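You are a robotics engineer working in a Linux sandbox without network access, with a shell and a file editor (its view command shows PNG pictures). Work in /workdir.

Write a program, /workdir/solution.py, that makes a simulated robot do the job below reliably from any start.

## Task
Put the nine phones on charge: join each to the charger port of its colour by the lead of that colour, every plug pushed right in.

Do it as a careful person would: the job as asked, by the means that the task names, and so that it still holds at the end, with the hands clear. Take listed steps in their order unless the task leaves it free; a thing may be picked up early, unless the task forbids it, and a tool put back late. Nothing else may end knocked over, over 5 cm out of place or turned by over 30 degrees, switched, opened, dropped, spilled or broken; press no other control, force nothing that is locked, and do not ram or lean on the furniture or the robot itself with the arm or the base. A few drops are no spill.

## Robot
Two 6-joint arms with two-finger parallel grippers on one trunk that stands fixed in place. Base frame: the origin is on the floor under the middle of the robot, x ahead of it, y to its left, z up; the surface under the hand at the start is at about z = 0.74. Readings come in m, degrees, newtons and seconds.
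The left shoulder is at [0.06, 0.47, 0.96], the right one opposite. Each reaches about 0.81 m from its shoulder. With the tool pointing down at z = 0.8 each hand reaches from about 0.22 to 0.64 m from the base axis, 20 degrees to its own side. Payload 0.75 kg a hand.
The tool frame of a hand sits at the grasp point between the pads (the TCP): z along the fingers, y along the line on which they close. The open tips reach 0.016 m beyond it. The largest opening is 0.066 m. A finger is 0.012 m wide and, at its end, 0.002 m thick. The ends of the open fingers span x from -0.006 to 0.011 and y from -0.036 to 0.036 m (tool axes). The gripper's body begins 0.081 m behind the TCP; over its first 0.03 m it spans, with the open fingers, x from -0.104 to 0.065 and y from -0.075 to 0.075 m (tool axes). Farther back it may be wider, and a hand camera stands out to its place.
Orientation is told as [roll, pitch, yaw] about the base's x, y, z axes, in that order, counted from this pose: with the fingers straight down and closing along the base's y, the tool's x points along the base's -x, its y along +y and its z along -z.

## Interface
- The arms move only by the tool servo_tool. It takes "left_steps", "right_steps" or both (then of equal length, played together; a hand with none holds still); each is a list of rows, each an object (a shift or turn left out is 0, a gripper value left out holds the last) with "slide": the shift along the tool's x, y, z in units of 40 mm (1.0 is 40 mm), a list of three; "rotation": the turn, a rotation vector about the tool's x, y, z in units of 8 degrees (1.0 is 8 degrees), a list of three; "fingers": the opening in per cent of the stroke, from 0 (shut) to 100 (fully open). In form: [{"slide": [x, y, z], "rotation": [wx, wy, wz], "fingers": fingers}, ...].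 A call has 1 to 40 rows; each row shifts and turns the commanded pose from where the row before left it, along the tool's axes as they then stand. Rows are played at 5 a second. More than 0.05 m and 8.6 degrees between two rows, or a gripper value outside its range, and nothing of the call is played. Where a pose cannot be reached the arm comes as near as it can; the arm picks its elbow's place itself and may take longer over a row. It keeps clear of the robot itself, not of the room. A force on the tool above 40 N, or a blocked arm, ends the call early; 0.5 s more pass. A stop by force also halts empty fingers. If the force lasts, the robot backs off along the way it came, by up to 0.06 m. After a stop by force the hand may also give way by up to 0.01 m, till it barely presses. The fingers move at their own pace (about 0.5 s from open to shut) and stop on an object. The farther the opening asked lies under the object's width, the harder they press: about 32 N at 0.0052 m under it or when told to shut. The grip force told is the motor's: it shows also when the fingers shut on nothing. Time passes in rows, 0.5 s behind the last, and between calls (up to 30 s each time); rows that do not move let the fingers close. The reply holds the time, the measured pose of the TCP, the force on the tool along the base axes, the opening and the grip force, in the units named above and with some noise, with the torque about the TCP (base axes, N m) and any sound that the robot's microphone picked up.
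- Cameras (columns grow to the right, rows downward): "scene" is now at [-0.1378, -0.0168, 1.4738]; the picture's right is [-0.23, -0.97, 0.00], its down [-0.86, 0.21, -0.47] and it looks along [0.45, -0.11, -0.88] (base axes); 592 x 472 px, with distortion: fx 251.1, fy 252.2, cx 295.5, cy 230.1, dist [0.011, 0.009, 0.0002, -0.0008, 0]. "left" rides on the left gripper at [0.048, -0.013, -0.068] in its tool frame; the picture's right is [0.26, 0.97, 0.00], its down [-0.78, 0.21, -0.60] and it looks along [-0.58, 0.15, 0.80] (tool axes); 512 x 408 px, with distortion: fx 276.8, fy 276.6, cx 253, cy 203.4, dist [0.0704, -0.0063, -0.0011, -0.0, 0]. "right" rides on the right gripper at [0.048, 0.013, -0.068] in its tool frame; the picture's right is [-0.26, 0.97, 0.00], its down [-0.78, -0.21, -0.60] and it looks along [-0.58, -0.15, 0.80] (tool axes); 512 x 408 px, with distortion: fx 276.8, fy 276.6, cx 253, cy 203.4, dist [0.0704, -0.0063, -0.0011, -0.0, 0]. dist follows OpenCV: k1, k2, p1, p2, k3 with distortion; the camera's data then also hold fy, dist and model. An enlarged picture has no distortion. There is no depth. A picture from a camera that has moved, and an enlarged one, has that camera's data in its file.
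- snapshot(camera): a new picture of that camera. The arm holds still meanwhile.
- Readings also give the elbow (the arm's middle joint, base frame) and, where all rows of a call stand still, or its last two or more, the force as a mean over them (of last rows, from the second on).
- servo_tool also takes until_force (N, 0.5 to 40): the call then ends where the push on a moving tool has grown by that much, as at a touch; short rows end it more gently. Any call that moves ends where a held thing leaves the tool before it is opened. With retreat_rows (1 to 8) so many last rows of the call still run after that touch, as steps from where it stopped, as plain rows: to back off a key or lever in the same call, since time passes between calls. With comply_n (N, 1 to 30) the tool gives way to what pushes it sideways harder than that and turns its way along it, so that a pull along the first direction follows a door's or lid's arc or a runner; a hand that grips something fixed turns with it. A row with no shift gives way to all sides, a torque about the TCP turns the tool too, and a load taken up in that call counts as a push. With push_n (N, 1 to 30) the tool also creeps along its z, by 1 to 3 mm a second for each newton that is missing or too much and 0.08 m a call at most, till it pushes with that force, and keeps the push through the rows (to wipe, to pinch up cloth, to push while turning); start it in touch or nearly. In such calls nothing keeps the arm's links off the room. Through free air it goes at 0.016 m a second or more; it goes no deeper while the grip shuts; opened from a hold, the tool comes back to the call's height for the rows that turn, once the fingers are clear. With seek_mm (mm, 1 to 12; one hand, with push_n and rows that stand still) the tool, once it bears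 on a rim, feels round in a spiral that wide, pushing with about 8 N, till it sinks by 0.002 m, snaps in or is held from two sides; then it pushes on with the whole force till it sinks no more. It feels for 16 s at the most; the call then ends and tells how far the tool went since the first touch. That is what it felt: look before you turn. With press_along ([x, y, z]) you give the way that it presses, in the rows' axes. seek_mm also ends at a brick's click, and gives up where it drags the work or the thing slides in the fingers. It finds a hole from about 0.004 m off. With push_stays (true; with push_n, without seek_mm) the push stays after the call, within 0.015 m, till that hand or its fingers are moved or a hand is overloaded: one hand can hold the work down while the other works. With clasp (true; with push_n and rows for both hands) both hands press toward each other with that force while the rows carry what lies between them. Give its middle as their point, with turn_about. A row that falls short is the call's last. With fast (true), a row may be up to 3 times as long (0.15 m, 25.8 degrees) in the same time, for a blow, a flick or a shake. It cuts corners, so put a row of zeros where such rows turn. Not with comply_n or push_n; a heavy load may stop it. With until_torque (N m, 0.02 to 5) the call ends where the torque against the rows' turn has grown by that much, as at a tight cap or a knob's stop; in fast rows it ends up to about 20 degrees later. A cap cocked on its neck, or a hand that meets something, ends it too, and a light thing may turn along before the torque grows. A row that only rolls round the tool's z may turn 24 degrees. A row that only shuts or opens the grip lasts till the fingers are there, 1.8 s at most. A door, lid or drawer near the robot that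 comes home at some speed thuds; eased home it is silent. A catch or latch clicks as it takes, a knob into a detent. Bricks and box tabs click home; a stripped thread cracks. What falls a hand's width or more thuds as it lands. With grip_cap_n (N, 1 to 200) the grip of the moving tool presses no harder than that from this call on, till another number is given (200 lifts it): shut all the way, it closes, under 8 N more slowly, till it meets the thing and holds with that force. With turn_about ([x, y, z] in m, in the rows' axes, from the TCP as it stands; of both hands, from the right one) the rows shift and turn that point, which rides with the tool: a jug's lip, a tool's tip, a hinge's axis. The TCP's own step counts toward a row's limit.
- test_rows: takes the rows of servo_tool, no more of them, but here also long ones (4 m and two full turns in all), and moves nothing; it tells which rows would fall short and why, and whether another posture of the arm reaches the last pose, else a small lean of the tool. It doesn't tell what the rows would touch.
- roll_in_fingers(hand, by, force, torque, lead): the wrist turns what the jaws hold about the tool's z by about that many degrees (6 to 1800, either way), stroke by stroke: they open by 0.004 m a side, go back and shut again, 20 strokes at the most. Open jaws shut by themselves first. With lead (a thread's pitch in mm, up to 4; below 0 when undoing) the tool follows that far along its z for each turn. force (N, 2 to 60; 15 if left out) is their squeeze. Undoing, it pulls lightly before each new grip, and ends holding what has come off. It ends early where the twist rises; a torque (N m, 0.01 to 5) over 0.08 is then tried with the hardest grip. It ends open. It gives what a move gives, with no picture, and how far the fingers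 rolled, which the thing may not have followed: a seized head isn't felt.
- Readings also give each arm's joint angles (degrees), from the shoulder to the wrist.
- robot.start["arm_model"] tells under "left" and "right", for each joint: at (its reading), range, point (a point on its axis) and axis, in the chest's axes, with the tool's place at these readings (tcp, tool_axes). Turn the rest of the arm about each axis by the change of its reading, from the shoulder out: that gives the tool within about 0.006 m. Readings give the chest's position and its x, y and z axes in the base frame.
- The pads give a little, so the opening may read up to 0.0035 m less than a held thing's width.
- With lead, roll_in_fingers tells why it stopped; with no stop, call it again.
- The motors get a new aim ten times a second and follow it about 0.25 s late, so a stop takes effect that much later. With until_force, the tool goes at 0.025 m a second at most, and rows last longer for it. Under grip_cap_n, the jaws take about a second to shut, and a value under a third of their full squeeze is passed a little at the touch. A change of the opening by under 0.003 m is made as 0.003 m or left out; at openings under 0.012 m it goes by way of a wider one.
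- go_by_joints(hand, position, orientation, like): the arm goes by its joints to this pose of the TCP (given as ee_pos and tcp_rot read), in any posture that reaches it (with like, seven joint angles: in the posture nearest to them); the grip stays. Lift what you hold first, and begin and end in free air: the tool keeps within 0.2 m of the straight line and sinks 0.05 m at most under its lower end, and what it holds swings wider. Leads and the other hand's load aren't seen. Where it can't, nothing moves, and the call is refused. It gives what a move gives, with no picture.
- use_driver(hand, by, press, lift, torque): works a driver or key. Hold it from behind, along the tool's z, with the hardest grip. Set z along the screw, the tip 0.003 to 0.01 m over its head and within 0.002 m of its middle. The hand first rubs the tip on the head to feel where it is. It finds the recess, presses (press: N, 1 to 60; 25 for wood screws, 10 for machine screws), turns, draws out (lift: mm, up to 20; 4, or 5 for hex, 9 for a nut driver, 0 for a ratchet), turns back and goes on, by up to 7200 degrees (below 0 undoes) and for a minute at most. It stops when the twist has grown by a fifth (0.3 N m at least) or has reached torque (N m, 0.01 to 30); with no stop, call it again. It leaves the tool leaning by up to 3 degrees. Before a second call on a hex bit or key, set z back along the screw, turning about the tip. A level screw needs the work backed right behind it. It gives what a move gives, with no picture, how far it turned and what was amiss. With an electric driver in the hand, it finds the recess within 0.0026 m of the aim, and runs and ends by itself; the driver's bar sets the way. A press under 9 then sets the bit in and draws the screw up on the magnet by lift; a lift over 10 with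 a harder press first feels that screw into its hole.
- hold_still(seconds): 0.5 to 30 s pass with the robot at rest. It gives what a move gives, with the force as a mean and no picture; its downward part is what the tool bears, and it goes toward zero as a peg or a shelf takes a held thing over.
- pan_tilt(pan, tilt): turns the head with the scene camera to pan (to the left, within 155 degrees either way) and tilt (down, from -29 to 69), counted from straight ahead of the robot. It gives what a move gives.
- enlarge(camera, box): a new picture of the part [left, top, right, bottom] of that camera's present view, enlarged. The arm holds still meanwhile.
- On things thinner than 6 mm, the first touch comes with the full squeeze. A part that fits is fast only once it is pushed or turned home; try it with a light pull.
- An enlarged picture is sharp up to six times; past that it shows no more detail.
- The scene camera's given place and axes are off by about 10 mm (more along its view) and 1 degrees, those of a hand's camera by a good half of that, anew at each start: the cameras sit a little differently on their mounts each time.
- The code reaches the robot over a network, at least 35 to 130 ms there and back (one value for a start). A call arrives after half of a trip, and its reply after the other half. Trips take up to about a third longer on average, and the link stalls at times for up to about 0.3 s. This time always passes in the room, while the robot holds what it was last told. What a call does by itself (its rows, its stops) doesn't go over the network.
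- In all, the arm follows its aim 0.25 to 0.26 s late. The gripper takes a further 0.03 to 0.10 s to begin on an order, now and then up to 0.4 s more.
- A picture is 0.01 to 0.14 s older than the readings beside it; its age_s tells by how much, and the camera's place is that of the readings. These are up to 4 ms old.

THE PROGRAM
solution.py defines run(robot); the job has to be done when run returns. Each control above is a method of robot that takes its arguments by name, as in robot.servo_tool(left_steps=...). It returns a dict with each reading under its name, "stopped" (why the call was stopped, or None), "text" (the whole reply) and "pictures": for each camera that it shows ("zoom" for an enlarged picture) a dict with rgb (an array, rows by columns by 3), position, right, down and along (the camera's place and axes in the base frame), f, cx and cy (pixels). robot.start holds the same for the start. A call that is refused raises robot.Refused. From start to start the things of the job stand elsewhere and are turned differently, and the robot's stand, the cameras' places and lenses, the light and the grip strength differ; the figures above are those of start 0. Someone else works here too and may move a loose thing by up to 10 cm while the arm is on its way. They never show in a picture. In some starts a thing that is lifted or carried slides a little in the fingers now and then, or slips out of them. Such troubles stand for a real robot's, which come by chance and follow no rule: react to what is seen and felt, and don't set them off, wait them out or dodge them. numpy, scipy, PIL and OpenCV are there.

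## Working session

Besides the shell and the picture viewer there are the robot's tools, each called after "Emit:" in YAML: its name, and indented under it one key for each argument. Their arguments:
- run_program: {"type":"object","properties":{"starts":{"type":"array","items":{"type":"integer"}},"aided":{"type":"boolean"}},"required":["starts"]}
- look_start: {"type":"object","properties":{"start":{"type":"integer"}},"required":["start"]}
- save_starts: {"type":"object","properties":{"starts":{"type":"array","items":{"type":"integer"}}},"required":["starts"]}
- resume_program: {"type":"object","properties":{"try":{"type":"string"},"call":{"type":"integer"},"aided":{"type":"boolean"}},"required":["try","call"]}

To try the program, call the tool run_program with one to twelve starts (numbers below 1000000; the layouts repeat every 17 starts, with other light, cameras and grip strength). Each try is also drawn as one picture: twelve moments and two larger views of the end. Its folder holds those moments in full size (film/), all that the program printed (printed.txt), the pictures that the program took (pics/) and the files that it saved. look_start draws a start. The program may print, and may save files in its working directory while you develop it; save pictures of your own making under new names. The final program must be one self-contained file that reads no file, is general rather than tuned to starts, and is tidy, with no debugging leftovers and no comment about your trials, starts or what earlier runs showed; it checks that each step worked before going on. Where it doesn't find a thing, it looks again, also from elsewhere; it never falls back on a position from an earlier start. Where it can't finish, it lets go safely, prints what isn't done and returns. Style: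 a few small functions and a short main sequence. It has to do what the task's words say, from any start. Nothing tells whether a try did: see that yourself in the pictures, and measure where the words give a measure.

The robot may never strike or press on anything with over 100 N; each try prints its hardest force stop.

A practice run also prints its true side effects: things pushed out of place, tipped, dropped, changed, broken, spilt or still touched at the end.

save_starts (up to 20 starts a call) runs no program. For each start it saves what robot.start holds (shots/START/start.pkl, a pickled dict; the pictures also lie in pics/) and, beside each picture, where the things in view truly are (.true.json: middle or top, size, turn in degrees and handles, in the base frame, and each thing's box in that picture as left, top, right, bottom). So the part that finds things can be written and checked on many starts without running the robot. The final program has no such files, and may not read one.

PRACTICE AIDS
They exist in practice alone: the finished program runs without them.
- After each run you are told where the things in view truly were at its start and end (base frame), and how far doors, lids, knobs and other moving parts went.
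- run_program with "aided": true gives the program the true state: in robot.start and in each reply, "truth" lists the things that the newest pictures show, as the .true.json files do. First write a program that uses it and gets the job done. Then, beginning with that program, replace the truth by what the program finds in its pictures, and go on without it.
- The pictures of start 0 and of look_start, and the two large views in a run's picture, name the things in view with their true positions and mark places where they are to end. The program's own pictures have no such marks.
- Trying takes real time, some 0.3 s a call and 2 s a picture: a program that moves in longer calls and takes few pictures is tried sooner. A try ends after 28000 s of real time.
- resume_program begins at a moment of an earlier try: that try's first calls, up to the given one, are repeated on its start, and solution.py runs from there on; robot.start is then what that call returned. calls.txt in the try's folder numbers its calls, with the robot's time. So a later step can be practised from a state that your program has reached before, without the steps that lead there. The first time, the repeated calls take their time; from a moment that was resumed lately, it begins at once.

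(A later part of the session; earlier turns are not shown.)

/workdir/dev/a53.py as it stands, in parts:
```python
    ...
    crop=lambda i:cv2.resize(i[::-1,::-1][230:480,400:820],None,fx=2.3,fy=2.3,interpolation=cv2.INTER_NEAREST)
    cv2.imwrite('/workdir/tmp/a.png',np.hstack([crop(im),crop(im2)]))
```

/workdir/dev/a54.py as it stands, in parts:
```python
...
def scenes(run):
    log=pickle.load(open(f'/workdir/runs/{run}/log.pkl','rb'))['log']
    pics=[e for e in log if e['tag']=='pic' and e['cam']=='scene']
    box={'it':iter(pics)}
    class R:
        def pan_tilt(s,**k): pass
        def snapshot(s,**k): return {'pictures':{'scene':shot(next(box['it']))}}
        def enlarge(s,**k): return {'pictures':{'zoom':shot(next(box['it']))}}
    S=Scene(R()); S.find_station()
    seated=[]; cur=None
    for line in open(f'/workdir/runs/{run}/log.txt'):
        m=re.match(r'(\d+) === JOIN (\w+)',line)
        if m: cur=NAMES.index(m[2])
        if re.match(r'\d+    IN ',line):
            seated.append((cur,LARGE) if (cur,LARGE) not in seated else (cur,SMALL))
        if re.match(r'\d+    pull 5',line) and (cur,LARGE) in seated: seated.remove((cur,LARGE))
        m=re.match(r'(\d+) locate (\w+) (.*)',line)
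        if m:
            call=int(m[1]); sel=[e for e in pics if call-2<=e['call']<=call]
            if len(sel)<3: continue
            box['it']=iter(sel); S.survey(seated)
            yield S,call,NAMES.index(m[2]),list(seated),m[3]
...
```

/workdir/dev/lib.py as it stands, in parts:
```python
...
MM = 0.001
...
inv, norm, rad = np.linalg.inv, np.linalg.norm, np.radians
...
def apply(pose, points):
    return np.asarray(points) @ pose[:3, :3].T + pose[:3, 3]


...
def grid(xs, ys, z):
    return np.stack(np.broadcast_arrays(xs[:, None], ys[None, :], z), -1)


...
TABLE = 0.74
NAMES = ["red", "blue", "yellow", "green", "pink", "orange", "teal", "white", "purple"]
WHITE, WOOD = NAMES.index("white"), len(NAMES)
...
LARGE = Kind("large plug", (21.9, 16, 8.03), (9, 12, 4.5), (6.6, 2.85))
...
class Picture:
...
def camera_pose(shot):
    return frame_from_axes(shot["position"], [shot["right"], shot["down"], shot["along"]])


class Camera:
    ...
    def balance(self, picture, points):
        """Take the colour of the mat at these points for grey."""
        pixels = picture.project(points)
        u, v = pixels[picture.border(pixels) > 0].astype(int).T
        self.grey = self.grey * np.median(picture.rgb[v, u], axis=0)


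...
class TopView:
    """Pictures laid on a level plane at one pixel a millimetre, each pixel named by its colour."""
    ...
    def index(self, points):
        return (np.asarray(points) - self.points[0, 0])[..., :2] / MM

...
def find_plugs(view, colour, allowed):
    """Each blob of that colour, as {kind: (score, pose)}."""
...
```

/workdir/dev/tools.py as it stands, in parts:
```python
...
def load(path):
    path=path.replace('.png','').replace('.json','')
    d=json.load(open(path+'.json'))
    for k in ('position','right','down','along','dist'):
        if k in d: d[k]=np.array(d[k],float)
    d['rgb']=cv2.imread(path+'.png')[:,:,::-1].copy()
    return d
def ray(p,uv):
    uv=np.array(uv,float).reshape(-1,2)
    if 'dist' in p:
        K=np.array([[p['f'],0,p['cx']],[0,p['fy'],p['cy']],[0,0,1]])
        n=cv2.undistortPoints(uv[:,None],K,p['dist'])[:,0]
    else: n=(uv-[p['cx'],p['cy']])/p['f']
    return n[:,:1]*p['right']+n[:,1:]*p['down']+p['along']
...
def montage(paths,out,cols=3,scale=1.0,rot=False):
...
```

Emit:
run_program:
  starts: [213,214,215,216]

```text
start 213: the program ran to its end; ended at 1113 s after 1027 calls; force stops 1, the hardest at 40 N; side effects: none; picture: runs/044_start213/film.png
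truly, at the start (base frame, m): red charging lead middle [0.361, 0.288, 0.742]; red large plug middle [0.419, 0.346, 0.744], turned -61.0 degrees; red small plug middle [0.438, 0.308, 0.743], turned -61.0 degrees; blue charging lead middle [0.481, -0.276, 0.742]; blue large plug middle [0.552, -0.236, 0.744], turned -76.0 degrees; blue small plug middle [0.56, -0.278, 0.743], turned -76.0 degrees; yellow charging lead middle [0.28, 0.365, 0.742]; yellow large plug middle [0.349, 0.408, 0.744], turned -73.0 degrees; yellow small plug middle [0.359, 0.367, 0.743], turned -73.0 degrees; green charging lead middle [0.608, -0.364, 0.742]; green large plug middle [0.663, -0.304, 0.744], turned -57.0 degrees; green small plug middle [0.684, -0.34, 0.743], turned -57.0 degrees; pink charging lead middle [0.327, -0.294, 0.742]; pink large plug middle [0.397, -0.246, 0.744], turned -66.0 degrees; pink small plug middle [0.399, -0.281, 0.743], turned -60.0 degrees; orange charging lead middle [0.481, 0.317, 0.742]
truly, at the end (base frame, m): red charging lead middle [0.421, 0.182, 0.771]; red large plug middle [0.47, 0.202, 0.762], turned -90.0 degrees; red small plug middle [0.51, 0.202, 0.797], turned -90.0 degrees; blue charging lead middle [0.456, 0.145, 0.795]; blue large plug middle [0.47, 0.159, 0.762], turned -90.0 degrees; yellow charging lead middle [0.423, 0.094, 0.769]; yellow large plug middle [0.47, 0.116, 0.762], turned -90.0 degrees; yellow small plug middle [0.51, 0.116, 0.797], turned -90.0 degrees; green charging lead middle [0.455, 0.058, 0.788]; green large plug middle [0.47, 0.073, 0.762], turned -90.0 degrees; pink charging lead middle [0.426, 0.008, 0.761]; orange charging lead middle [0.449, -0.015, 0.793]; orange large plug middle [0.47, -0.013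, 0.762], turned -90.0 degrees; orange small plug middle [0.55, -0.013, 0.835], turned -90.0 degrees; teal charging lead middle [0.423, -0.078, 0.767]; teal large plug middle [0.47, -0.056, 0.762], turned -90.0 degrees

start 214: the program ran to its end; ended at 1102 s after 1133 calls; force stops 3, the hardest at 40 N; side effects: none; picture: runs/044_start214/film.png
truly, at the start (base frame, m): red charging lead middle [0.303, 0.277, 0.742]; red large plug middle [0.367, 0.327, 0.744], turned -67.0 degrees; red small plug middle [0.382, 0.287, 0.743], turned -67.0 degrees; blue charging lead middle [0.505, -0.236, 0.742]; blue large plug middle [0.585, -0.262, 0.744], turned -122.0 degrees; blue small plug middle [0.558, -0.294, 0.743], turned -122.0 degrees; yellow charging lead middle [0.352, 0.354, 0.742]; yellow large plug middle [0.418, 0.401, 0.744], turned -68.0 degrees; yellow small plug middle [0.432, 0.362, 0.743], turned -68.0 degrees; green charging lead middle [0.45, -0.403, 0.742]; green large plug middle [0.505, -0.342, 0.744], turned -57.0 degrees; green small plug middle [0.526, -0.378, 0.743], turned -57.0 degrees; pink charging lead middle [0.279, -0.271, 0.742]; pink large plug middle [0.354, -0.239, 0.744], turned -82.0 degrees; pink small plug middle [0.358, -0.279, 0.743], turned -83.0 degrees; orange charging lead middle [0.595, 0.312, 0.742]
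truly, at the end (base frame, m): red charging lead middle [0.421, 0.182, 0.772]; red large plug middle [0.47, 0.202, 0.762], turned -90.0 degrees; red small plug middle [0.51, 0.202, 0.797], turned -90.0 degrees; blue charging lead middle [0.451, 0.135, 0.807]; blue large plug middle [0.47, 0.159, 0.762], turned -90.0 degrees; yellow charging lead middle [0.476, 0.216, 0.761]; yellow large plug middle [0.476, 0.133, 0.748], turned 175.0 degrees; green charging lead middle [0.454, 0.061, 0.796]; green large plug middle [0.469, 0.073, 0.763], turned -91.0 degrees; pink charging lead middle [0.42, 0.011, 0.773]; pink large plug middle [0.47, 0.03, 0.762], turned -90.0 degrees; orange charging lead middle [0.453, -0.028, 0.789]; orange large plug middle [0.47, -0.013, 0.762], turned -90.0 degrees; orange small plug middle [0.55, -0.012, 0.835], turned -90.0 degrees; teal charging lead middle [0.423, -0.051, 0.766]; teal large plug middle [0.47, -0.056, 0.762], turned -90.0 degrees
Trouble: no hand can take the yellow lead.
Trouble: no hand can take the yellow lead.
Trouble: no hand can take the yellow lead.
Trouble: no hand can take the yellow lead.
Trouble: no hand can take the yellow lead.
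Trouble: no hand can take the yellow lead.
Trouble: no hand can take the yellow lead.
Trouble: no hand can take the yellow lead.
Trouble: no hand can take the yellow lead.
Trouble: no hand can take the yellow lead.
Trouble: no hand can take the yellow lead.
Trouble: no hand can take the yellow lead.
Trouble: no hand can take the yellow lead.
Trouble: no hand can take the yellow lead.
Trouble: no hand can take the yellow lead.
Trouble: no hand can take the yellow lead.
Trouble: no hand can take the yellow lead.
Trouble: no hand can take the yellow lead.
Trouble: no hand can take the yellow lead.
Trouble: no hand can take the yellow lead.
Trouble: no hand can take the yellow lead.
Trouble: no hand can take the yellow lead.
Trouble: no hand can take the yellow lead.
Trouble: no hand can take the yellow lead.
Trouble: no hand can take the yellow lead.
Trouble: no hand can take the yellow lead.
Trouble: no hand can take the yellow lead.
Trouble: no hand can take the yellow lead.
Trouble: no hand can take the yellow lead.
Trouble: no hand can take the yellow lead.
Trouble: no hand can take the yellow lead.
Trouble: no hand can take the yellow lead.
Trouble: no hand can take the yellow lead.
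Trouble: no hand can take the yellow lead.
Trouble: no hand can take the yellow lead.
Not done: the yellow large plug is not in its port.
Not done: the yellow small plug is not in its port.

start 215: the program ran to its end; ended at 1161 s after 1110 calls; force stops 0; side effects: none; picture: runs/044_start215/film.png
truly, at the start (base frame, m): red charging lead middle [0.239, 0.179, 0.741]; red large plug middle [0.29, 0.242, 0.744], turned -54.0 degrees; red small plug middle [0.313, 0.207, 0.743], turned -54.0 degrees; blue charging lead middle [0.623, -0.305, 0.742]; blue large plug middle [0.677, -0.243, 0.744], turned -56.0 degrees; blue small plug middle [0.699, -0.279, 0.743], turned -56.0 degrees; yellow charging lead middle [0.255, 0.367, 0.742]; yellow large plug middle [0.332, 0.397, 0.744], turned -84.0 degrees; yellow small plug middle [0.334, 0.355, 0.743], turned -84.0 degrees; green charging lead middle [0.487, -0.361, 0.742]; green large plug middle [0.548, -0.307, 0.744], turned -64.0 degrees; pink charging lead middle [0.341, -0.115, 0.742]; pink large plug middle [0.422, -0.101, 0.744], turned -95.0 degrees; pink small plug middle [0.416, -0.143, 0.743], turned -95.0 degrees; orange charging lead middle [0.424, 0.362, 0.742]; orange large plug middle [0.505, 0.362, 0.744], turned -105.0 degrees
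truly, at the end (base frame, m): red charging lead middle [0.422, 0.18, 0.771]; red large plug middle [0.47, 0.202, 0.762], turned -90.0 degrees; blue charging lead middle [0.456, 0.144, 0.79]; blue large plug middle [0.47, 0.159, 0.762], turned -90.0 degrees; yellow charging lead middle [0.421, 0.095, 0.772]; yellow large plug middle [0.47, 0.116, 0.762], turned -90.0 degrees; yellow small plug middle [0.51, 0.116, 0.797], turned -90.0 degrees; green charging lead middle [0.456, 0.06, 0.794]; green large plug middle [0.47, 0.073, 0.762], turned -90.0 degrees; pink charging lead middle [0.425, 0.011, 0.761]; pink large plug middle [0.47, 0.03, 0.762], turned -90.0 degrees; orange charging lead middle [0.455, -0.028, 0.792]; orange large plug middle [0.47, -0.013, 0.762], turned -90.0 degrees; orange small plug middle [0.55, -0.014, 0.834], turned -90.0 degrees; teal charging lead middle [0.422, -0.076, 0.769]; teal large plug middle [0.47, -0.056, 0.762], turned -90.0 degrees
Trouble: a pose is out of the right arm's reach.
Trouble: something is in the way beside the blue large plug.

start 216: the program ran to its end; ended at 1118 s after 1034 calls; force stops 0; side effects: none; picture: runs/044_start216/film.png
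truly, at the start (base frame, m): red charging lead middle [0.346, 0.242, 0.742]; red large plug middle [0.422, 0.272, 0.744], turned -83.0 degrees; red small plug middle [0.425, 0.23, 0.743], turned -83.0 degrees; blue charging lead middle [0.447, -0.186, 0.742]; blue large plug middle [0.528, -0.179, 0.744], turned -100.0 degrees; blue small plug middle [0.519, -0.22, 0.743], turned -100.0 degrees; yellow charging lead middle [0.341, 0.477, 0.742]; yellow large plug middle [0.409, 0.523, 0.744], turned -71.0 degrees; yellow small plug middle [0.42, 0.482, 0.743], turned -71.0 degrees; green charging lead middle [0.467, -0.322, 0.742]; green large plug middle [0.536, -0.277, 0.744], turned -72.0 degrees; green small plug middle [0.547, -0.318, 0.743], turned -72.0 degrees; pink charging lead middle [0.245, -0.179, 0.741]; pink large plug middle [0.311, -0.131, 0.744], turned -69.0 degrees; pink small plug middle [0.324, -0.171, 0.743], turned -69.0 degrees; orange charging lead middle [0.472, 0.374, 0.742]
truly, at the end (base frame, m): red charging lead middle [0.421, 0.232, 0.773]; red large plug middle [0.47, 0.252, 0.762], turned -90.0 degrees; red small plug middle [0.51, 0.252, 0.797], turned -90.0 degrees; blue charging lead middle [0.455, 0.195, 0.794]; blue large plug middle [0.47, 0.209, 0.762], turned -90.0 degrees; yellow charging lead middle [0.421, 0.146, 0.771]; yellow large plug middle [0.47, 0.166, 0.762], turned -90.0 degrees; yellow small plug middle [0.51, 0.166, 0.797], turned -90.0 degrees; green charging lead middle [0.456, 0.108, 0.793]; green large plug middle [0.47, 0.123, 0.762], turned -90.0 degrees; pink charging lead middle [0.42, 0.061, 0.774]; pink large plug middle [0.47, 0.08, 0.762], turned -90.0 degrees; orange charging lead middle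 [0.456, 0.024, 0.802]; orange large plug middle [0.47, 0.037, 0.762], turned -90.0 degrees; orange small plug middle [0.55, 0.038, 0.835], turned -90.0 degrees; teal charging lead middle [0.423, -0.021, 0.761]
Trouble: something is in the way beside the blue large plug.
```

```bash
cd /workdir; ls runs/044_start214/pics | sed 's/\..*//' | sort -u | awk -F_ '{printf "%s%s ", $1, substr($2,1,1)}' | cut -c1-1500; echo; head -c 600 runs/044_start214/calls.txt; cat dev/endv.py
```

```text
000l 000r 000s 007s 008z 009z 010z 011z 012z 014z 016z 019z 020z 022z 024z 027z 029z 032z 034z 036z 039z 040z 042z 044z 047z 049z 050z 051z 052z 054z 055z 056z 057z 058z 061z 062z 064z 081z 082z 083z 084z 085z 086z 089z 090z 092z 1007z 1009z 1010z 1011z 1012z 1013z 1014z 1016z 1017z 1019z 1029z 1031z 1033z 1035z 1053z 1055z 1057z 1058z 1060z 1061z 1063z 1070z 1072z 1074z 1092z 1094z 1095z 1096z 1097z 1098z 1099z 1100z 1101z 1102z 1103z 1104z 1105z 1106z 1107z 1108z 1109z 1110z 1111z 1112z 1113z 1114z 1115z 1116z 1117z 1118z 1119z 111z 1120z 1121z 1122z 1123z 1124z 1125z 1126z 1127z 1128z 1129z 112z 1130z 1131z 1132z 1133z 1134z 1135z 1136z 1137z 1138z 1139z 113z 1141z 1142z 1143z 1144z 1145z 1146z 1147z 1148z 1149z 1150z 1151z 1152z 1153z 1154z 1155z 1156z 1157z 1158z 1159z 1160z 1161z 1162z 1163z 1164z 1165z 1166z 1167z 1168z 1169z 116z 1170z 1171z 1172z 1173z 1174z 1175z 1176z 1177z 1178z 1179z 117z 1180z 1181z 1182z 1183z 1184z 1185z 1186z 1187z 1188z 1189z 1190z 119z 139z 140z 141z 142z 143z 144z 145z 146z 147z 150z 151z 153z 171z 172z 173z 175z 176z 178z 195z 196z 197z 200z 201z 203z 218z 219z 220z 221z 222z 223z 224z 225z 226z 229z 230z 232z 243z 245z 247z 249z 266z 268z 269z 270z 272z 273z 276z 284z 286z 288z 305z 307z 308z 309z 310z 311z 312z 313z 315z 316z 317z 318z 319z 320z 321z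 322z 323z 324z 325z 326z 327z 328z 329z 330z 331z 333z 334z 337z 354z 355z 356z 358z 359z 361z 372z 374z 376z 378z 380z 382z 401z 403z 404z 405z 407z 408z 410z 420z 422z 424z 453z 455z 456z

1 2.6 s servo_tool
2 3.4 s go_by_joints
3 5.7 s servo_tool
4 6.6 s go_by_joints
5 7.7 s pan_tilt
6 7.7 s snapshot
7 7.8 s enlarge
8 7.8 s enlarge
9 7.9 s enlarge
10 8.0 s enlarge
11 8.6 s enlarge
12 9.9 s servo_tool
13 10.0 s enlarge
14 11.4 s servo_tool
15 11.4 s enlarge
16 17.0 s servo_tool
17 17.1 s enlarge
18 17.2 s enlarge
19 18.6 s servo_tool
20 18.6 s enlarge
21 20.2 s servo_tool
22 20.2 s enlarge
23 22.7 s servo_tool
24 22.7 s enlarge
25 24.6 s servo_tool
26 24.7 s enlarge
27 27.8 s servo_tool
28 27.9 s enlarge
29 29.2 s servo_tool
30 29.3 s enlarge
31 30.7 s servo_tool
32 30.7 s enlar"""endv.py RUN [starts]: last head picture of the station, last hand picture and last film frame of each try"""
import sys, glob, json, cv2, numpy as np, os
rows=[]
for d in sorted(glob.glob(f'/workdir/runs/{sys.argv[1]}_start*')):
    if sys.argv[2:] and d.split('start')[-1] not in sys.argv[2:]: continue
    js=sorted(glob.glob(d+'/pics/*_zoom.json'),key=lambda f:int(os.path.basename(f).split('_')[0]))
    info=[(f,json.load(open(f))) for f in js[-80:]]
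    head=[(f,j) for f,j in info if j['position'][2]>1.3][-2]
    f,j=head; im=cv2.imread(f[:-4]+'png')
    R=np.array([j['right'],j['down'],j['along']])
    hsv=cv2.cvtColor(im,cv2.COLOR_BGR2HSV)
    h,w=im.shape[:2]
    a=cv2.resize(im[int(h*.08):int(h*.68),int(w*.03):int(w*.97)],(840,460),interpolation=cv2.INTER_CUBIC)
    b=cv2.resize(cv2.imread(info[-1][0][:-4]+'png'),(340,230))
    fr=cv2.imread(sorted(glob.glob(d+'/film/*.png'))[-1]); c=cv2.resize(fr[100:270,190:450],(340,230),interpolation=cv2.INTER_CUBIC)
    row=np.hstack([a,np.vstack([b,c])]); cv2.putText(row,d.split('/')[-1],(5,22),0,.7,(0,255,255),2); rows.append(row)
if len(rows)%2: rows.append(rows[0]*0)
out=np.vstack([np.hstack(rows[i:i+2]) for i in range(0,len(rows),2)])
cv2.imwrite('/workdir/tmp/end.png',cv2.resize(out,None,fx=.85,fy=.85,interpolation=cv2.INTER_AREA))
```

View /workdir/runs/044_start214/film.png

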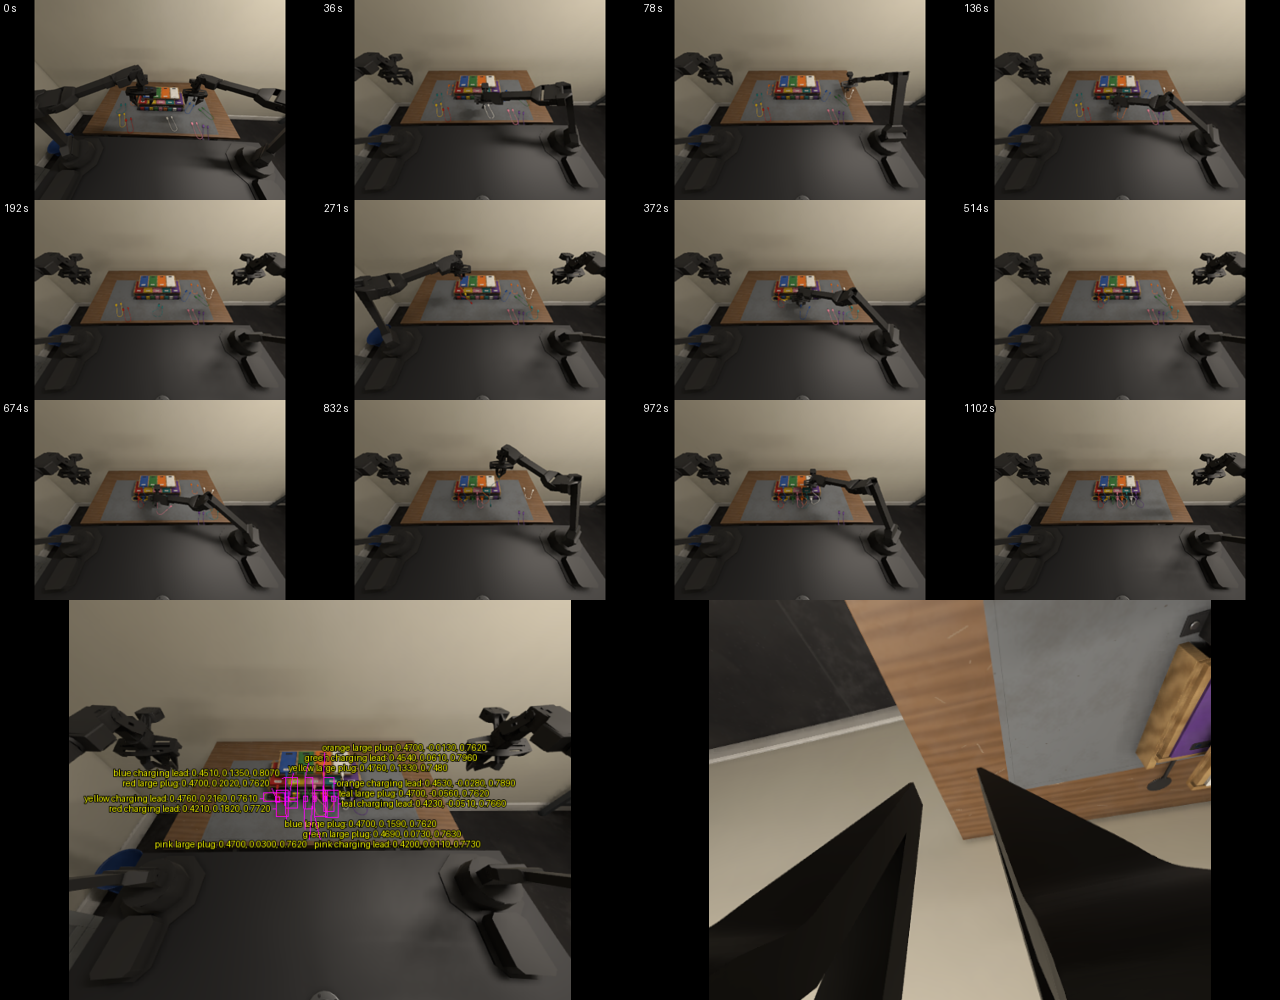

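```bash
cd /workdir/dev; cat > seq.py <<'E'
"""seq.py RUN_start first last [head|hand] [cols] [scale]: montage of the program's pictures"""
import sys, glob, json, os, cv2, numpy as np
from tools import montage
d='/workdir/runs/'+sys.argv[1]; a,b=map(int,sys.argv[2:4]); mode=sys.argv[4] if sys.argv[4:] else 'all'
ims=[]
for f in sorted(glob.glob(d+'/pics/*_zoom.json'),key=lambda f:int(os.path.basename(f).split('_')[0])):
    n=int(os.path.basename(f).split('_')[0])
    if not a<=n<=b: continue
    j=json.load(open(f)); head=j['position'][2]>1.3
    if head:
        p=np.array([.48,.05,.76])-j['position']; u=p@j['right']/(p@j['along'])*j['f']+j['cx']
        if abs(u-296)>150 or mode=='hand': continue
    elif mode=='head': continue
    im=cv2.resize(cv2.imread(f[:-4]+'png'),(512,408)); cv2.putText(im,str(n),(3,26),0,.9,(0,255,255),2); ims.append(im)
print(len(ims)); montage(ims,'/workdir/tmp/a.png',int(sys.argv[5]) if sys.argv[5:] else 5,float(sys.argv[6]) if sys.argv[6:] else .75)
E
awk '$2>380 && $2<560' ../runs/044_start214/calls.txt | awk '{printf "%s:%s:%s ", $1,$2,substr($4,1,2)}' | cut -c1-2600; ls ../runs/044_start214/pics | sed 's/\..*//' | sort -u | awk -F_ '$1>400 && $1<620 {printf "%s ", $1}'
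```

```text
320:383.6:se 321:383.7:en 322:383.9:en 323:385.5:se 324:385.5:en 325:386.3:se 326:387.1:se 327:388.1:se 328:389.0:se 329:390.4:se 330:391.4:ho 331:395.0:se 332:397.1:ho 333:399.6:se 334:399.7:en 335:401.1:se 336:401.1:en 337:402.3:se 338:402.4:en 339:403.1:se 340:403.2:en 341:404.0:se 342:404.0:en 343:404.9:se 344:405.0:en 345:406.1:se 346:406.9:se 347:408.2:se 348:409.1:se 349:409.9:se 350:410.8:se 351:411.5:se 352:412.3:se 353:413.2:se 354:414.2:se 355:415.1:se 356:416.1:se 357:417.1:se 358:418.7:se 359:419.5:go 360:420.7:se 361:421.9:se 362:421.9:en 363:425.4:se 364:425.5:en 365:425.5:en 366:425.6:en 367:430.4:se 368:430.5:en 369:430.7:en 370:432.4:se 371:432.5:en 372:433.3:se 373:434.0:se 374:434.9:se 375:436.0:se 376:437.3:se 377:438.4:ho 378:439.9:se 379:442.1:se 380:442.1:en 381:443.1:se 382:443.2:en 383:444.2:se 384:444.3:en 385:445.5:se 386:446.2:se 387:447.4:se 388:448.2:se 389:448.9:se 390:449.7:se 391:450.4:se 392:451.2:se 393:452.3:se 394:453.2:se 395:454.2:se 396:455.0:go 397:456.0:se 398:456.7:se 399:457.5:se 400:458.3:se 401:459.0:se 402:459.8:se 403:460.8:se 404:461.8:se 405:462.8:se 406:463.9:se 407:464.9:se 408:466.4:se 409:467.3:go 410:468.9:se 411:470.0:se 412:470.1:en 413:473.5:se 414:473.6:en 415:473.6:en 416:473.7:en 417:474.4:en 418:474.4:en 419:474.5:en 420:476.6:en 421:476.7:en 422:476.7:en 423:477.4:en 424:477.4:en 425:477.5:en 426:479.8:en 427:479.9:en 428:479.9:en 429:480.6:en 430:480.7:en 431:480.8:en 432:483.1:en 433:483.2:en 434:483.3:en 435:483.9:en 436:483.9:en 437:484.0:en 438:486.6:en 439:486.7:en 440:486.8:en 441:487.4:en 442:487.4:en 443:487.5:en 444:489.6:en 445:489.7:en 446:489.8:en 447:490.4:en 448:490.4:en 449:490.5:en 450:492.6:en 451:492.7:en 452:492.8:en 453:493.3:en 454:493.4:en 455:493.4:en 456:495.8:en 457:495.9:en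 458:495.9:en 459:496.6:en 460:496.7:en 461:496.7:en 462:499.0:en 463:499.1:en 464:499.1:en 465:499.8:en 466:499.8:en 467:499.9:en 468:502.0:en 469:502.1:en 470:502.1:en 471:502.7:en 472:502.8:en 473:502.9:en 474:505.1:en 475:505.2:en 476:505.2:en 477:505.9:en 478:505.9:en 479:506.0:en 480:508.3:en 481:508.4:en 482:508.4:en 483:509.0:en 484:509.1:en 485:509.1:en 486:511.1:en 487:511.2:en 488:511.2:en 489:511.9:en 490:511.9:en 491:512.0:en 492:514.3:en 493:514.3:en 494:514.4:en 495:515.2:en 496:515.3:en 497:515.3:en 498:517.6:en 499:517.7:en 500:517.8:en 501:518.4:en 502:518.4:en 503:518.5:en 504:521.1:en 505:521.2:en 506:521.2:en 507:521.9:en 508:521.9:en 509:522.0:en 510:524.1:en 511:524.2:en 512:524.3:en 513:524.9:en 514:525.0:en 515:525.1:en 516:528.8:se 517:528.8:en 518:529.1:en 519:530.8:se 
401 403 404 405 407 408 410 420 422 424 453 455 456 457 458 459 460 461 462 463 464 465 466 467 468 469 470 471 472 473 474 475 476 477 478 479 481 482 483 484 485 486 487 488 489 490 491 492 493 494 495 496 497 498 499 500 501 502 503 504 505 506 507 508 509 510 511 512 513 514 515 516 517 518 519 520 521 522 523 524 525 526 527 528 529 530 531 532 533 534 536 537 538 539 540 541 542 543 544 545 546 547 548 549 550 551 552 553 554 555 556 557 558 560 561 563 578 579 580 582 583 585 599 601 603 605 
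```

```bash
cd /workdir/dev; python seq.py 044_start214 195 460 head 5 .78
```

```text
19
```

View /workdir/tmp/a.png

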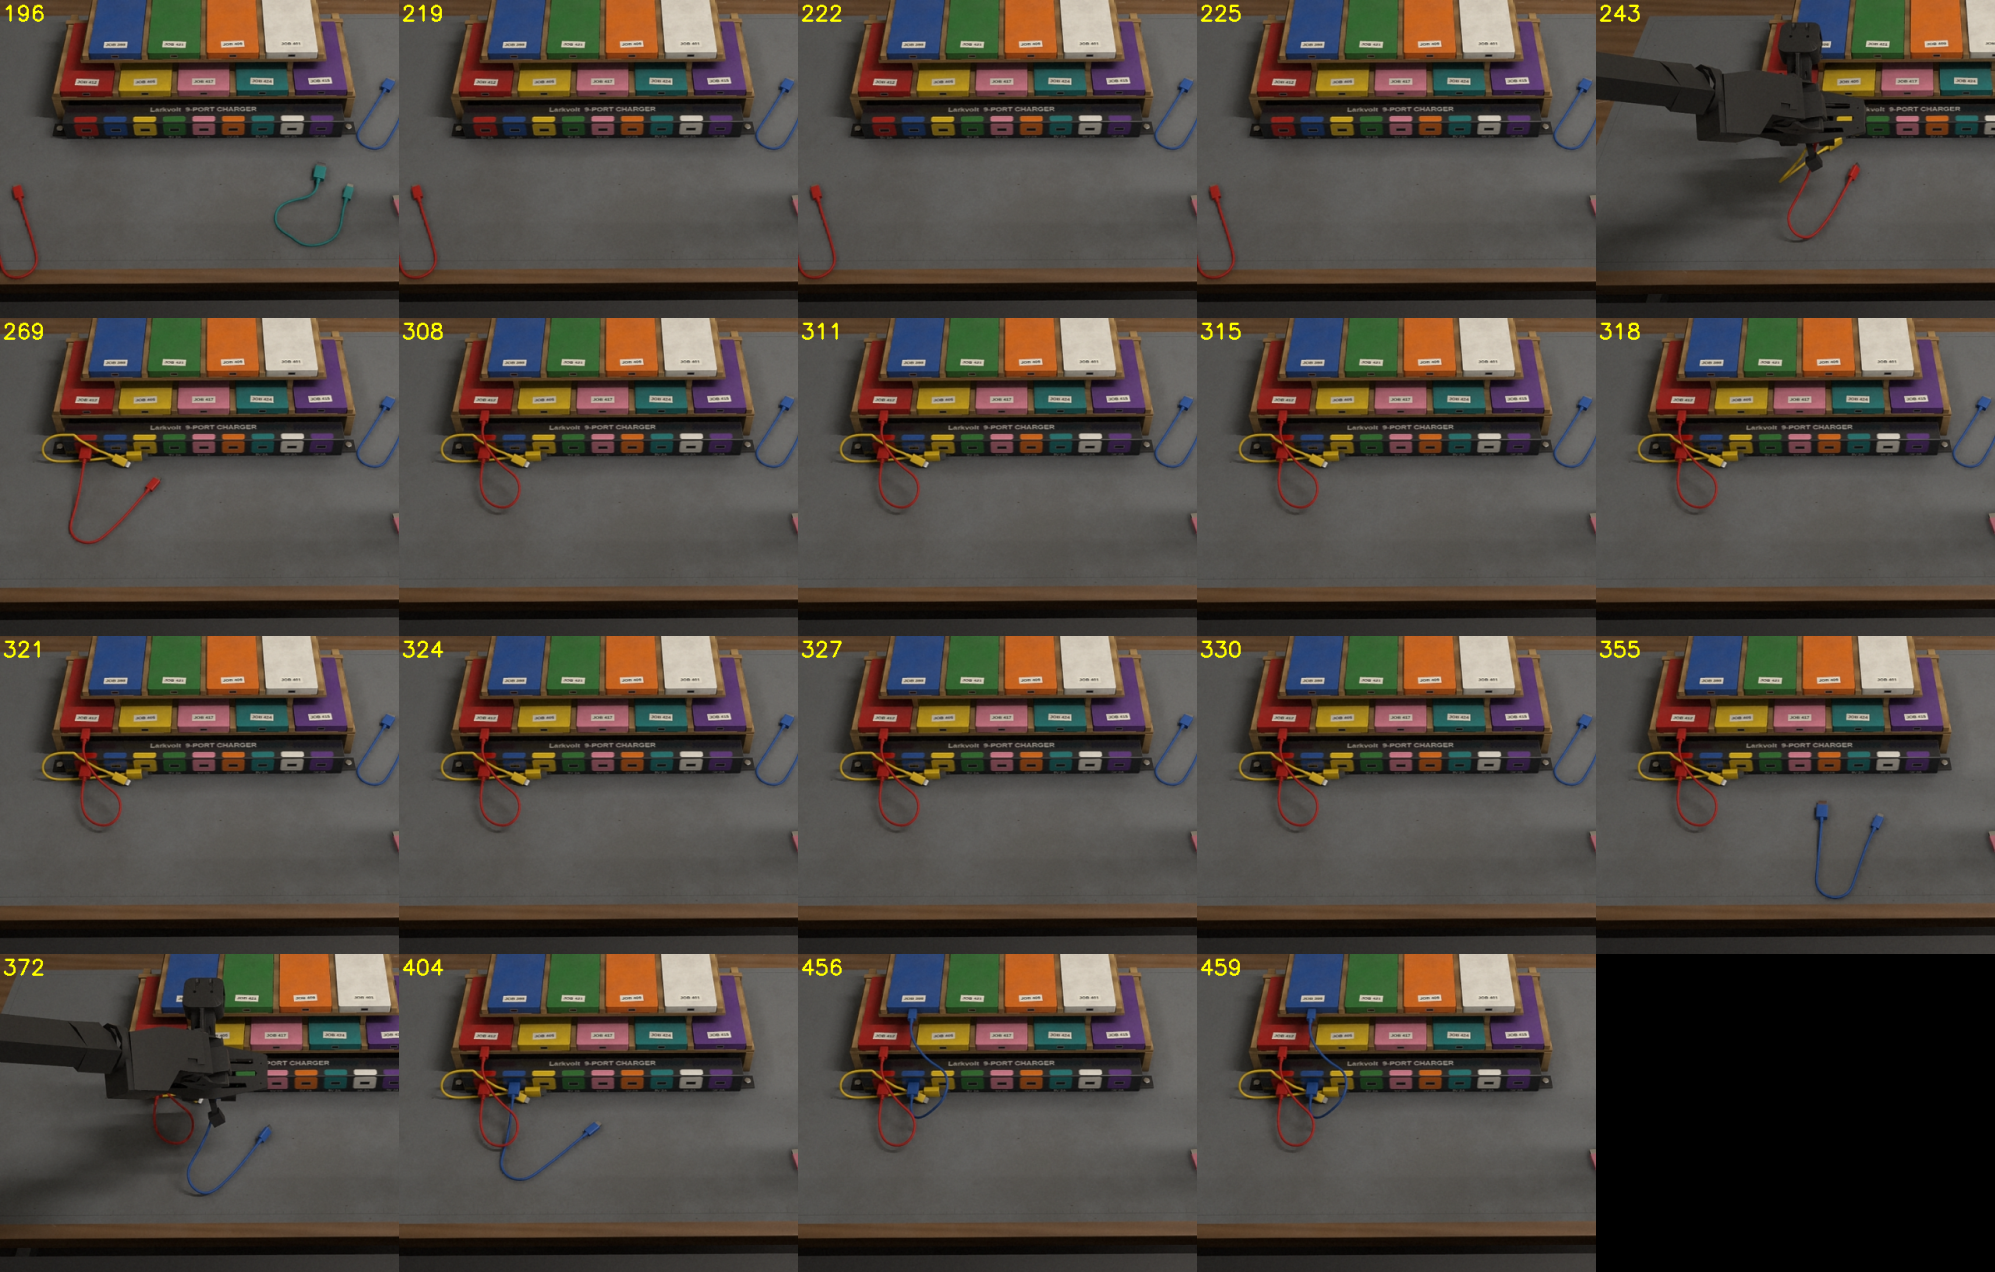

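```bash
cd /workdir/dev; python - <<'E'
import cv2
from tools import montage
ims=[]
for n in (224,229,230,232,243,245,249,269):
    im=cv2.resize(cv2.imread(f'/workdir/runs/044_start214/pics/{n}_zoom.png'),(512,408)); cv2.putText(im,str(n),(3,26),0,.9,(0,255,255),2); ims.append(im)
montage(ims,'/workdir/tmp/a.png',4,.97)
E
```

```text
(no output)
```

View /workdir/tmp/a.png

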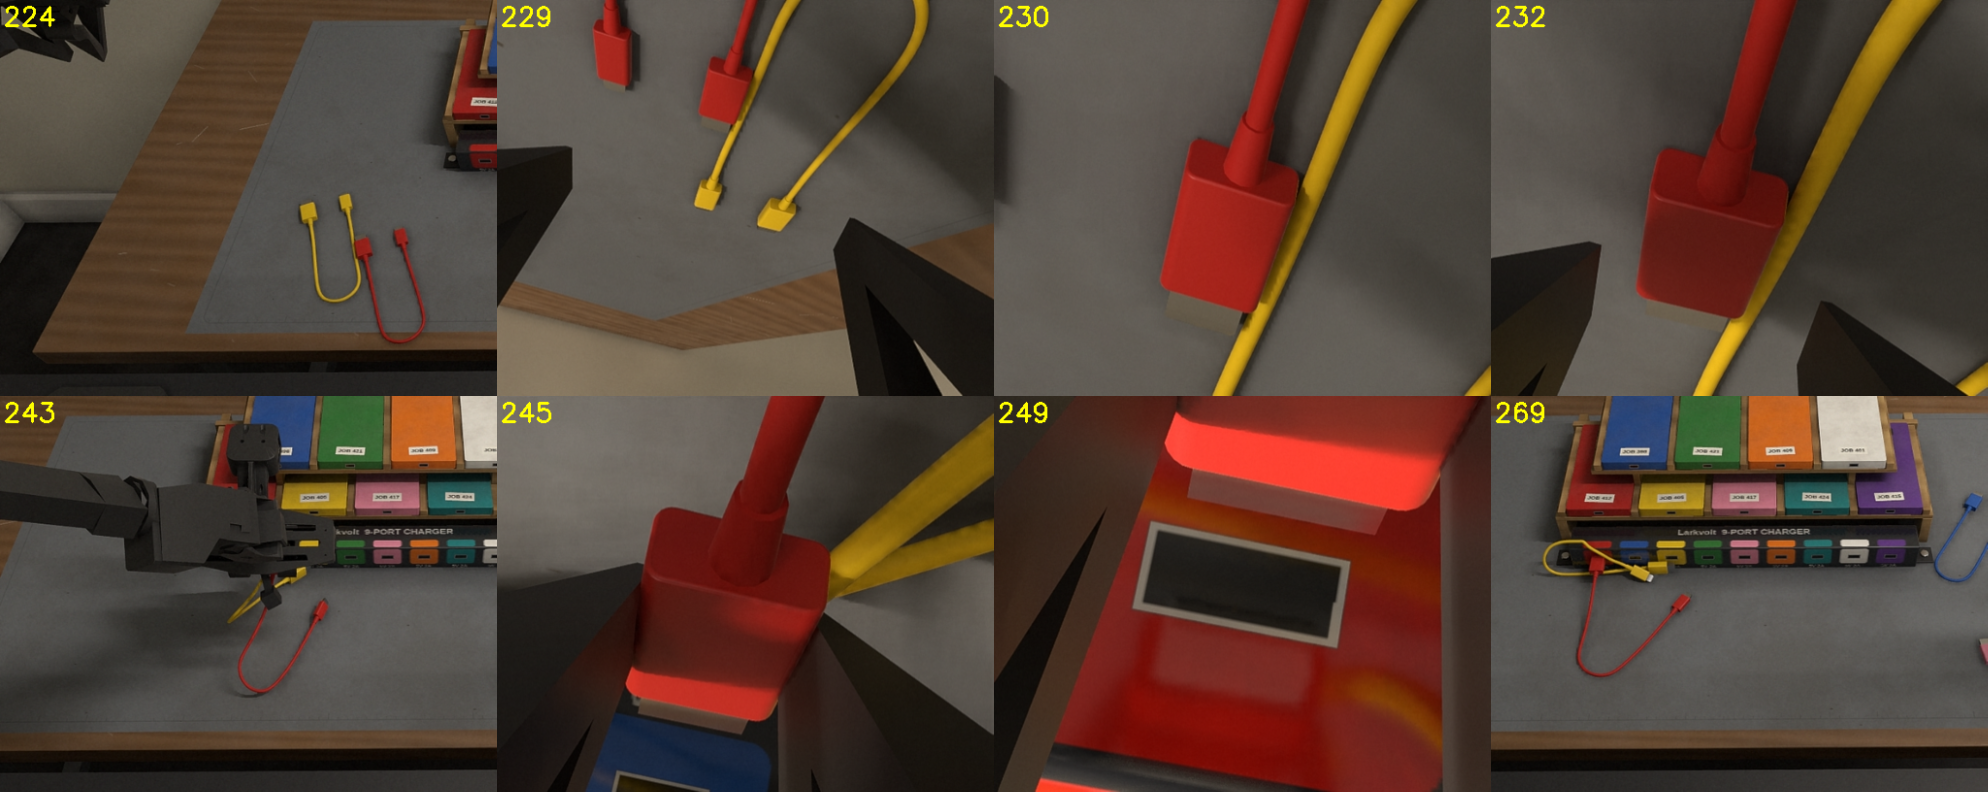

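```bash
cd /workdir; sed -n 1,102p src/e_hand.py | grep -v DBG | sed -n 1,70p; cat src/dbg.py | head -45; grep -n "def load" -A8 dev/tools.py
```

```text
# ---------------------------------------------------------------- an arm with its camera

# Views of the ports: how far to the hand's side, heading, lean, how far back and how high.
VIEWS = [(0.06, 0, 30, 0.1, 0.08), (0.14, 0, 35, 0.07, 0.05), (0.13, 25, 25, 0.09, 0.08), (0.06, -30, 30, 0.08, 0.07),
         (0.12, 0, 12, 0.07, 0.12)]
SUNK = 1.6 * MM   # how far behind the rim that the camera sees a plug meets its port


class SeeingArm(Arm):
    """An arm that looks through its hand's camera and learns where the station is."""

    def __init__(self, robot, side):
        super().__init__(robot, side)
        shot = robot.start["pictures"][side]
        self.camera = Camera(robot, side, shot)
        self.seat = self.mount = inv(self.pose) @ camera_pose(shot)
        self.station = None

    def look(self, points):
        picture = self.camera.enlarge(self.pose @ self.seat, points)
        self.refine(picture.pose @ inv(self.mount))
        picture.place(self.pose @ self.seat)
        picture.width = self.width
        picture.fingers = finger_covers(self.pose, self.width, -self.sign)
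        return picture

    def find_fingers(self, station):
        """Learn the camera's grey from the mat and its true seat from the fingertips."""
        mat = apply(station, grid(np.arange(-0.1, 0.2, 0.01), self.sign * np.arange(0.26, 0.42, 0.01), -PORT_HEIGHT))
        self.camera.balance(self.look(mat.reshape(-1, 3)), mat)
        for openings in ((0.042, 0.028), (0.05, 0.035), (0.034, 0.02)):
            pictures = []
            for opening in openings:
                self.fingers(opening)
                pictures.append(self.look(apply(self.pose, box_around(6 * MM * Z, [0.014, opening / 2 + 0.014, 0.014]))))
                pictures[-1].place(self.seat)
            seen, share = fit_fingers(pictures)
            if share > 0.8:
                self.seat = inv(seen) @ self.seat
                return
            self.move(self.eased(shifted(self.pose, (-0.02, -0.06 * self.sign, -0.03))))
        raise Trouble("the %s hand does not see its fingers" % self.side)

    def sight_ports(self, station, y):
        """Each port that shows around this y: its place in the station, and where the camera sees it."""
        middle = apply(station, (0.02, np.clip(y - station[1, 3], -0.125, 0.125), 0.03))
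        picture, found = self.look(box_around(middle, [0.02, 0.07, 0.045])), []
        for colour, kind in PLUGS:
            port = station @ port_place(colour, kind)
            hole = find_port(picture, colour, kind, port, 0.02, []) if picture.border(picture.project(port[:3, 3])) > 0 else None
            for far in (0, 0.08, -0.08, 0.16, -0.16) if hole is not None else ():
                begin = shifted(hole, far * (hole[:3, 3] - picture.eye))
                seen, share = fit_port(picture, kind, begin, spread_of(10, 4), picture.fingers)
                if share > 0.7:
                    found.append((port_place(colour, kind)[:3, 3], apply(picture.into_camera, seen[:3, 3])))
                    break
        return np.array(found).reshape(-1, 2, 3)

    def adjust(self, sightings, expected):
        """Choose the joints' offsets and the station's pose that explain the sightings; returns the misses in mm."""
        spread = np.r_[rad([0.7, 0.7, 0.7, 3.5, 2, 3]), 0.03, 0.03, rad(1.2)]

        def misses(values):
            self.chain.offsets, (x, y, turn) = (values * spread)[:6], (values * spread)[6:]
            self.station = expected @ frame((x, y, 0), turn * Z)
            points = [(apply(inv(self.chain.forward(q)[0] @ self.seat) @ self.station, found[:, 0]), found[:, 1])
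                      for q, found in sightings]
            return np.vstack([point * seen[:, 2:] / point[:, 2:] - seen for point, seen in points])[:, :2].ravel() / MM


import pickle, time as _time, traceback
np.set_printoptions(precision=2, suppress=True, linewidth=200)
LOG = []
U = np.array([1e3, 1e3, 1e3, 57.3, 57.3, 57.3])
_txt = open('log.txt', 'w')
CALLS = [0]
LIMIT = dict(troubles=10, time=1900)
class Abort(BaseException): pass
def say(*a):
    if a and a[0] == 'TROUBLE':
        LIMIT['troubles'] -= 1
        if LIMIT['troubles'] < 0: print(CALLS[0], *a, file=_txt, flush=True); raise Abort()
    print(CALLS[0], *a, file=_txt, flush=True)
def note(tag, **kw):
    LOG.append(dict(tag=tag, call=CALLS[0], **kw))
def _brief(t):
    return ' | '.join(l for l in t.split('\n') if not l.startswith(('stops so far', 'left_', 'right_', 'chest', 'head', 'time', 'left joint', 'right joint')))
class Spy:
    def __init__(s, robot):
        s._r = robot; s.start = robot.start; s.Refused = robot.Refused
    def __getattr__(s, name):
        def call(**kw):
            r = getattr(s._r, name)(**kw); CALLS[0] += 1
            if 'pictures' in r and name in ('enlarge', 'snapshot'):
                for k, p in r['pictures'].items():
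                    p['call'] = CALLS[0]
                    note('pic', cam=kw['camera'], pic={**p, 'rgb': cv2.imencode('.jpg', p['rgb'][:, :, ::-1], [1, 95, cv2.IMWRITE_JPEG_SAMPLING_FACTOR, cv2.IMWRITE_JPEG_SAMPLING_FACTOR_444])[1]})
            else:
                if r.get('time', 0) > LIMIT['time']: raise Abort()
                note('reply', name=name, r={k: v for k, v in r.items() if k not in ('pictures', 'text', 'truth')})
                if _brief(r['text']).strip(): say('  TEXT', r.get('time'), _brief(r['text']))
            return r
        return call
def _wrap(main):
    def run(robot):
        t0 = _time.time(); c0 = _time.process_time()
        try: main(Spy(robot))
        except Abort: say('ABORTED'); print('aborted')
        except Exception:
            say(traceback.format_exc()); print(traceback.format_exc()[-600:])
        finally:
            say('real', round(_time.time() - t0), 'cpu', round(_time.process_time() - c0))
            pickle.dump(dict(log=LOG, start={k: v for k, v in robot.start.items() if k != 'pictures'}), open('log.pkl', 'wb'))
    return run
2:def load(path):
3-    path=path.replace('.png','').replace('.json','')
4-    d=json.load(open(path+'.json'))
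5-    for k in ('position','right','down','along','dist'):
6-        if k in d: d[k]=np.array(d[k],float)
7-    d['rgb']=cv2.imread(path+'.png')[:,:,::-1].copy()
8-    return d
9-def ray(p,uv):
10-    uv=np.array(uv,float).reshape(-1,2)
```

```bash
cd /workdir/dev; cat > a59.py <<'E'
"""foreign colours beside each picked plug, from the hand's picture"""
import sys, re, glob, pickle, cv2, numpy as np
import lib; from lib import *
from tools import load, montage
def shot(e): return {**e['pic'],'rgb':cv2.imdecode(e['pic']['rgb'],1)[:,:,::-1]}
def grey_of(s,sign):
    c=Camera(None,'x',s); mat=grid(np.arange(0.37,0.67,0.01),sign*np.arange(0.29,0.45,0.01),TABLE); c.balance(Picture(s,camera_pose(s),c.grey),mat); return c.grey
def count(s,grey,colour):
    pic=Picture(s,camera_pose(s),grey); ray=np.array(s['along'])+np.array(s['right'])*(256-s['cx'])/s['f']+np.array(s['down'])*(204-s['cy'])/s['f']
    mid=pic.eye+ray*(TABLE+.003-pic.eye[2])/ray[2]
    v=TopView([pic],mid[:2]-.08,mid[:2]+.08,mid[2]); blobs=find_plugs(v,colour,v.seen)
    if not blobs: return None
    b=min(blobs,key=lambda b:norm(b[LARGE][1][:2,3]-mid[:2])); kind=max(b,key=lambda k:b[k][0]); plug=b[kind][1]
    sides=grid(kind.toe+np.arange(-16,4)*MM,np.outer((1,-1),kind.width/2+np.arange(9)*MM).ravel(),0)
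    i=v.index(apply(plug,sides)).round().astype(int).clip(0,np.array(v.labels.shape)-1); f=v.labels[i[...,0],i[...,1]]
    n=np.bincount(f[(f>=0)&(f!=colour)&(f!=WOOD)],minlength=9)
    im=np.clip(v.rgb*110,0,255).astype('u1')[:,:,::-1].copy(); k=(f==n.argmax()); im[i[...,0][k],i[...,1][k]]=(255,0,255)
    r,c=v.index(plug[:3,3]).astype(int); im=cv2.resize(np.pad(im,((40,40),(40,40),(0,0)))[r:r+70,c+5:c+75][::-1,::-1],(210,210),interpolation=cv2.INTER_NEAREST)
    return kind,n,im
out=[]
d='/workdir/runs/044_start214/pics/'
k,n,im=count(load(d+'229_zoom'),grey_of(load(d+'012_zoom'),1),0); print('214',k.name,n); out.append((n.max(),'214',k,im))
for run in sys.argv[1:]:
    pics=[e for e in pickle.load(open(f'/workdir/runs/{run}/log.pkl','rb'))['log'] if e['tag']=='pic']; by={e['call']:e for e in pics}
    grey={s:grey_of(shot(next(e for e in pics if e['cam']==s)),g) for s,g in (('left',1),('right',-1))}
    for line in open(f'/workdir/runs/{run}/log.txt'):
        m=re.match(r'(\d+) locate (\w+)',line)
        if m: colour=NAMES.index(m[2])
        m=re.match(r'(\d+)   pick (\w+)',line)
        if m and int(m[1])-1 in by:
            r=count(shot(by[int(m[1])-1]),grey[m[2]],colour)
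            if r: out.append((r[1].max(),f'{run[-3:]} {m[1]} {NAMES[r[1].argmax()]}',r[0],r[2]))
L=[o for o in out if o[2] is LARGE]; print(len(out),len(L),np.sort([o[0] for o in L])[::-1][:60])
ims=[]
for n,t,k,im in sorted(L,key=lambda o:-o[0])[:27]:
    cv2.putText(im,f'{n} {t}',(2,14),0,.45,(0,255,255),1); ims.append(im)
montage(ims,'/workdir/tmp/a.png',9,1)
E
time python a59.py $(ls ../runs | grep -E '^(030|036|037|038|042|043)')
```

```text
214 large plug [ 0  0 56  0 10 16  0  0  0]Traceback (most recent call last):
  File "/workdir/dev/a59.py", line 31, in <module>
    r=count(shot(by[int(m[1])-1]),grey[m[2]],colour)
  File "/workdir/dev/a59.py", line 18, in count
    r,c=v.index(plug[:3,3]).astype(int); im=cv2.resize(np.pad(im,((40,40),(40,40),(0,0)))[r:r+70,c+5:c+75][::-1,::-1],(210,210),interpolation=cv2.INTER_NEAREST)
                                            ~~~~~~~~~~^^^^^^^^^^^^^^^^^^^^^^^^^^^^^^^^^^^^^^^^^^^^^^^^^^^^^^^^^^^^^^^^^^^^^^^^^^^^^^^^^^^^^^^^^^^^^^^^^^^^^^^^^^
cv2.error: OpenCV(4.12.0) /io/opencv/modules/imgproc/src/resize.cpp:4208: error: (-215:Assertion failed) !ssize.empty() in function 'resize'


real	0m5.468s
user	0m5.417s
sys	0m0.174s
```

```bash
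cd /workdir/dev; sed -i 's/r,c=v.index(plug\[:3,3\]).astype(int);/r,c=v.index(plug[:3,3]).astype(int).clip(0,159);/' a59.py; time python a59.py $(ls ../runs | grep -E '^(030|036|037|038|042|043)')
```

```text
214 large plug [ 0  0 56  0 10 16  0  0  0]
529 231 [59 56 48 34 32 27 24 21 20 18 16 16 16 15 15 14 14 13 13 13 12 11  8  5
  5  4  3  3  2  2  2  2  1  1  1  1  1  1  0  0  0  0  0  0  0  0  0  0
  0  0  0  0  0  0  0  0  0  0  0  0]
real	1m35.542s
user	1m34.785s
sys	0m0.997s
```

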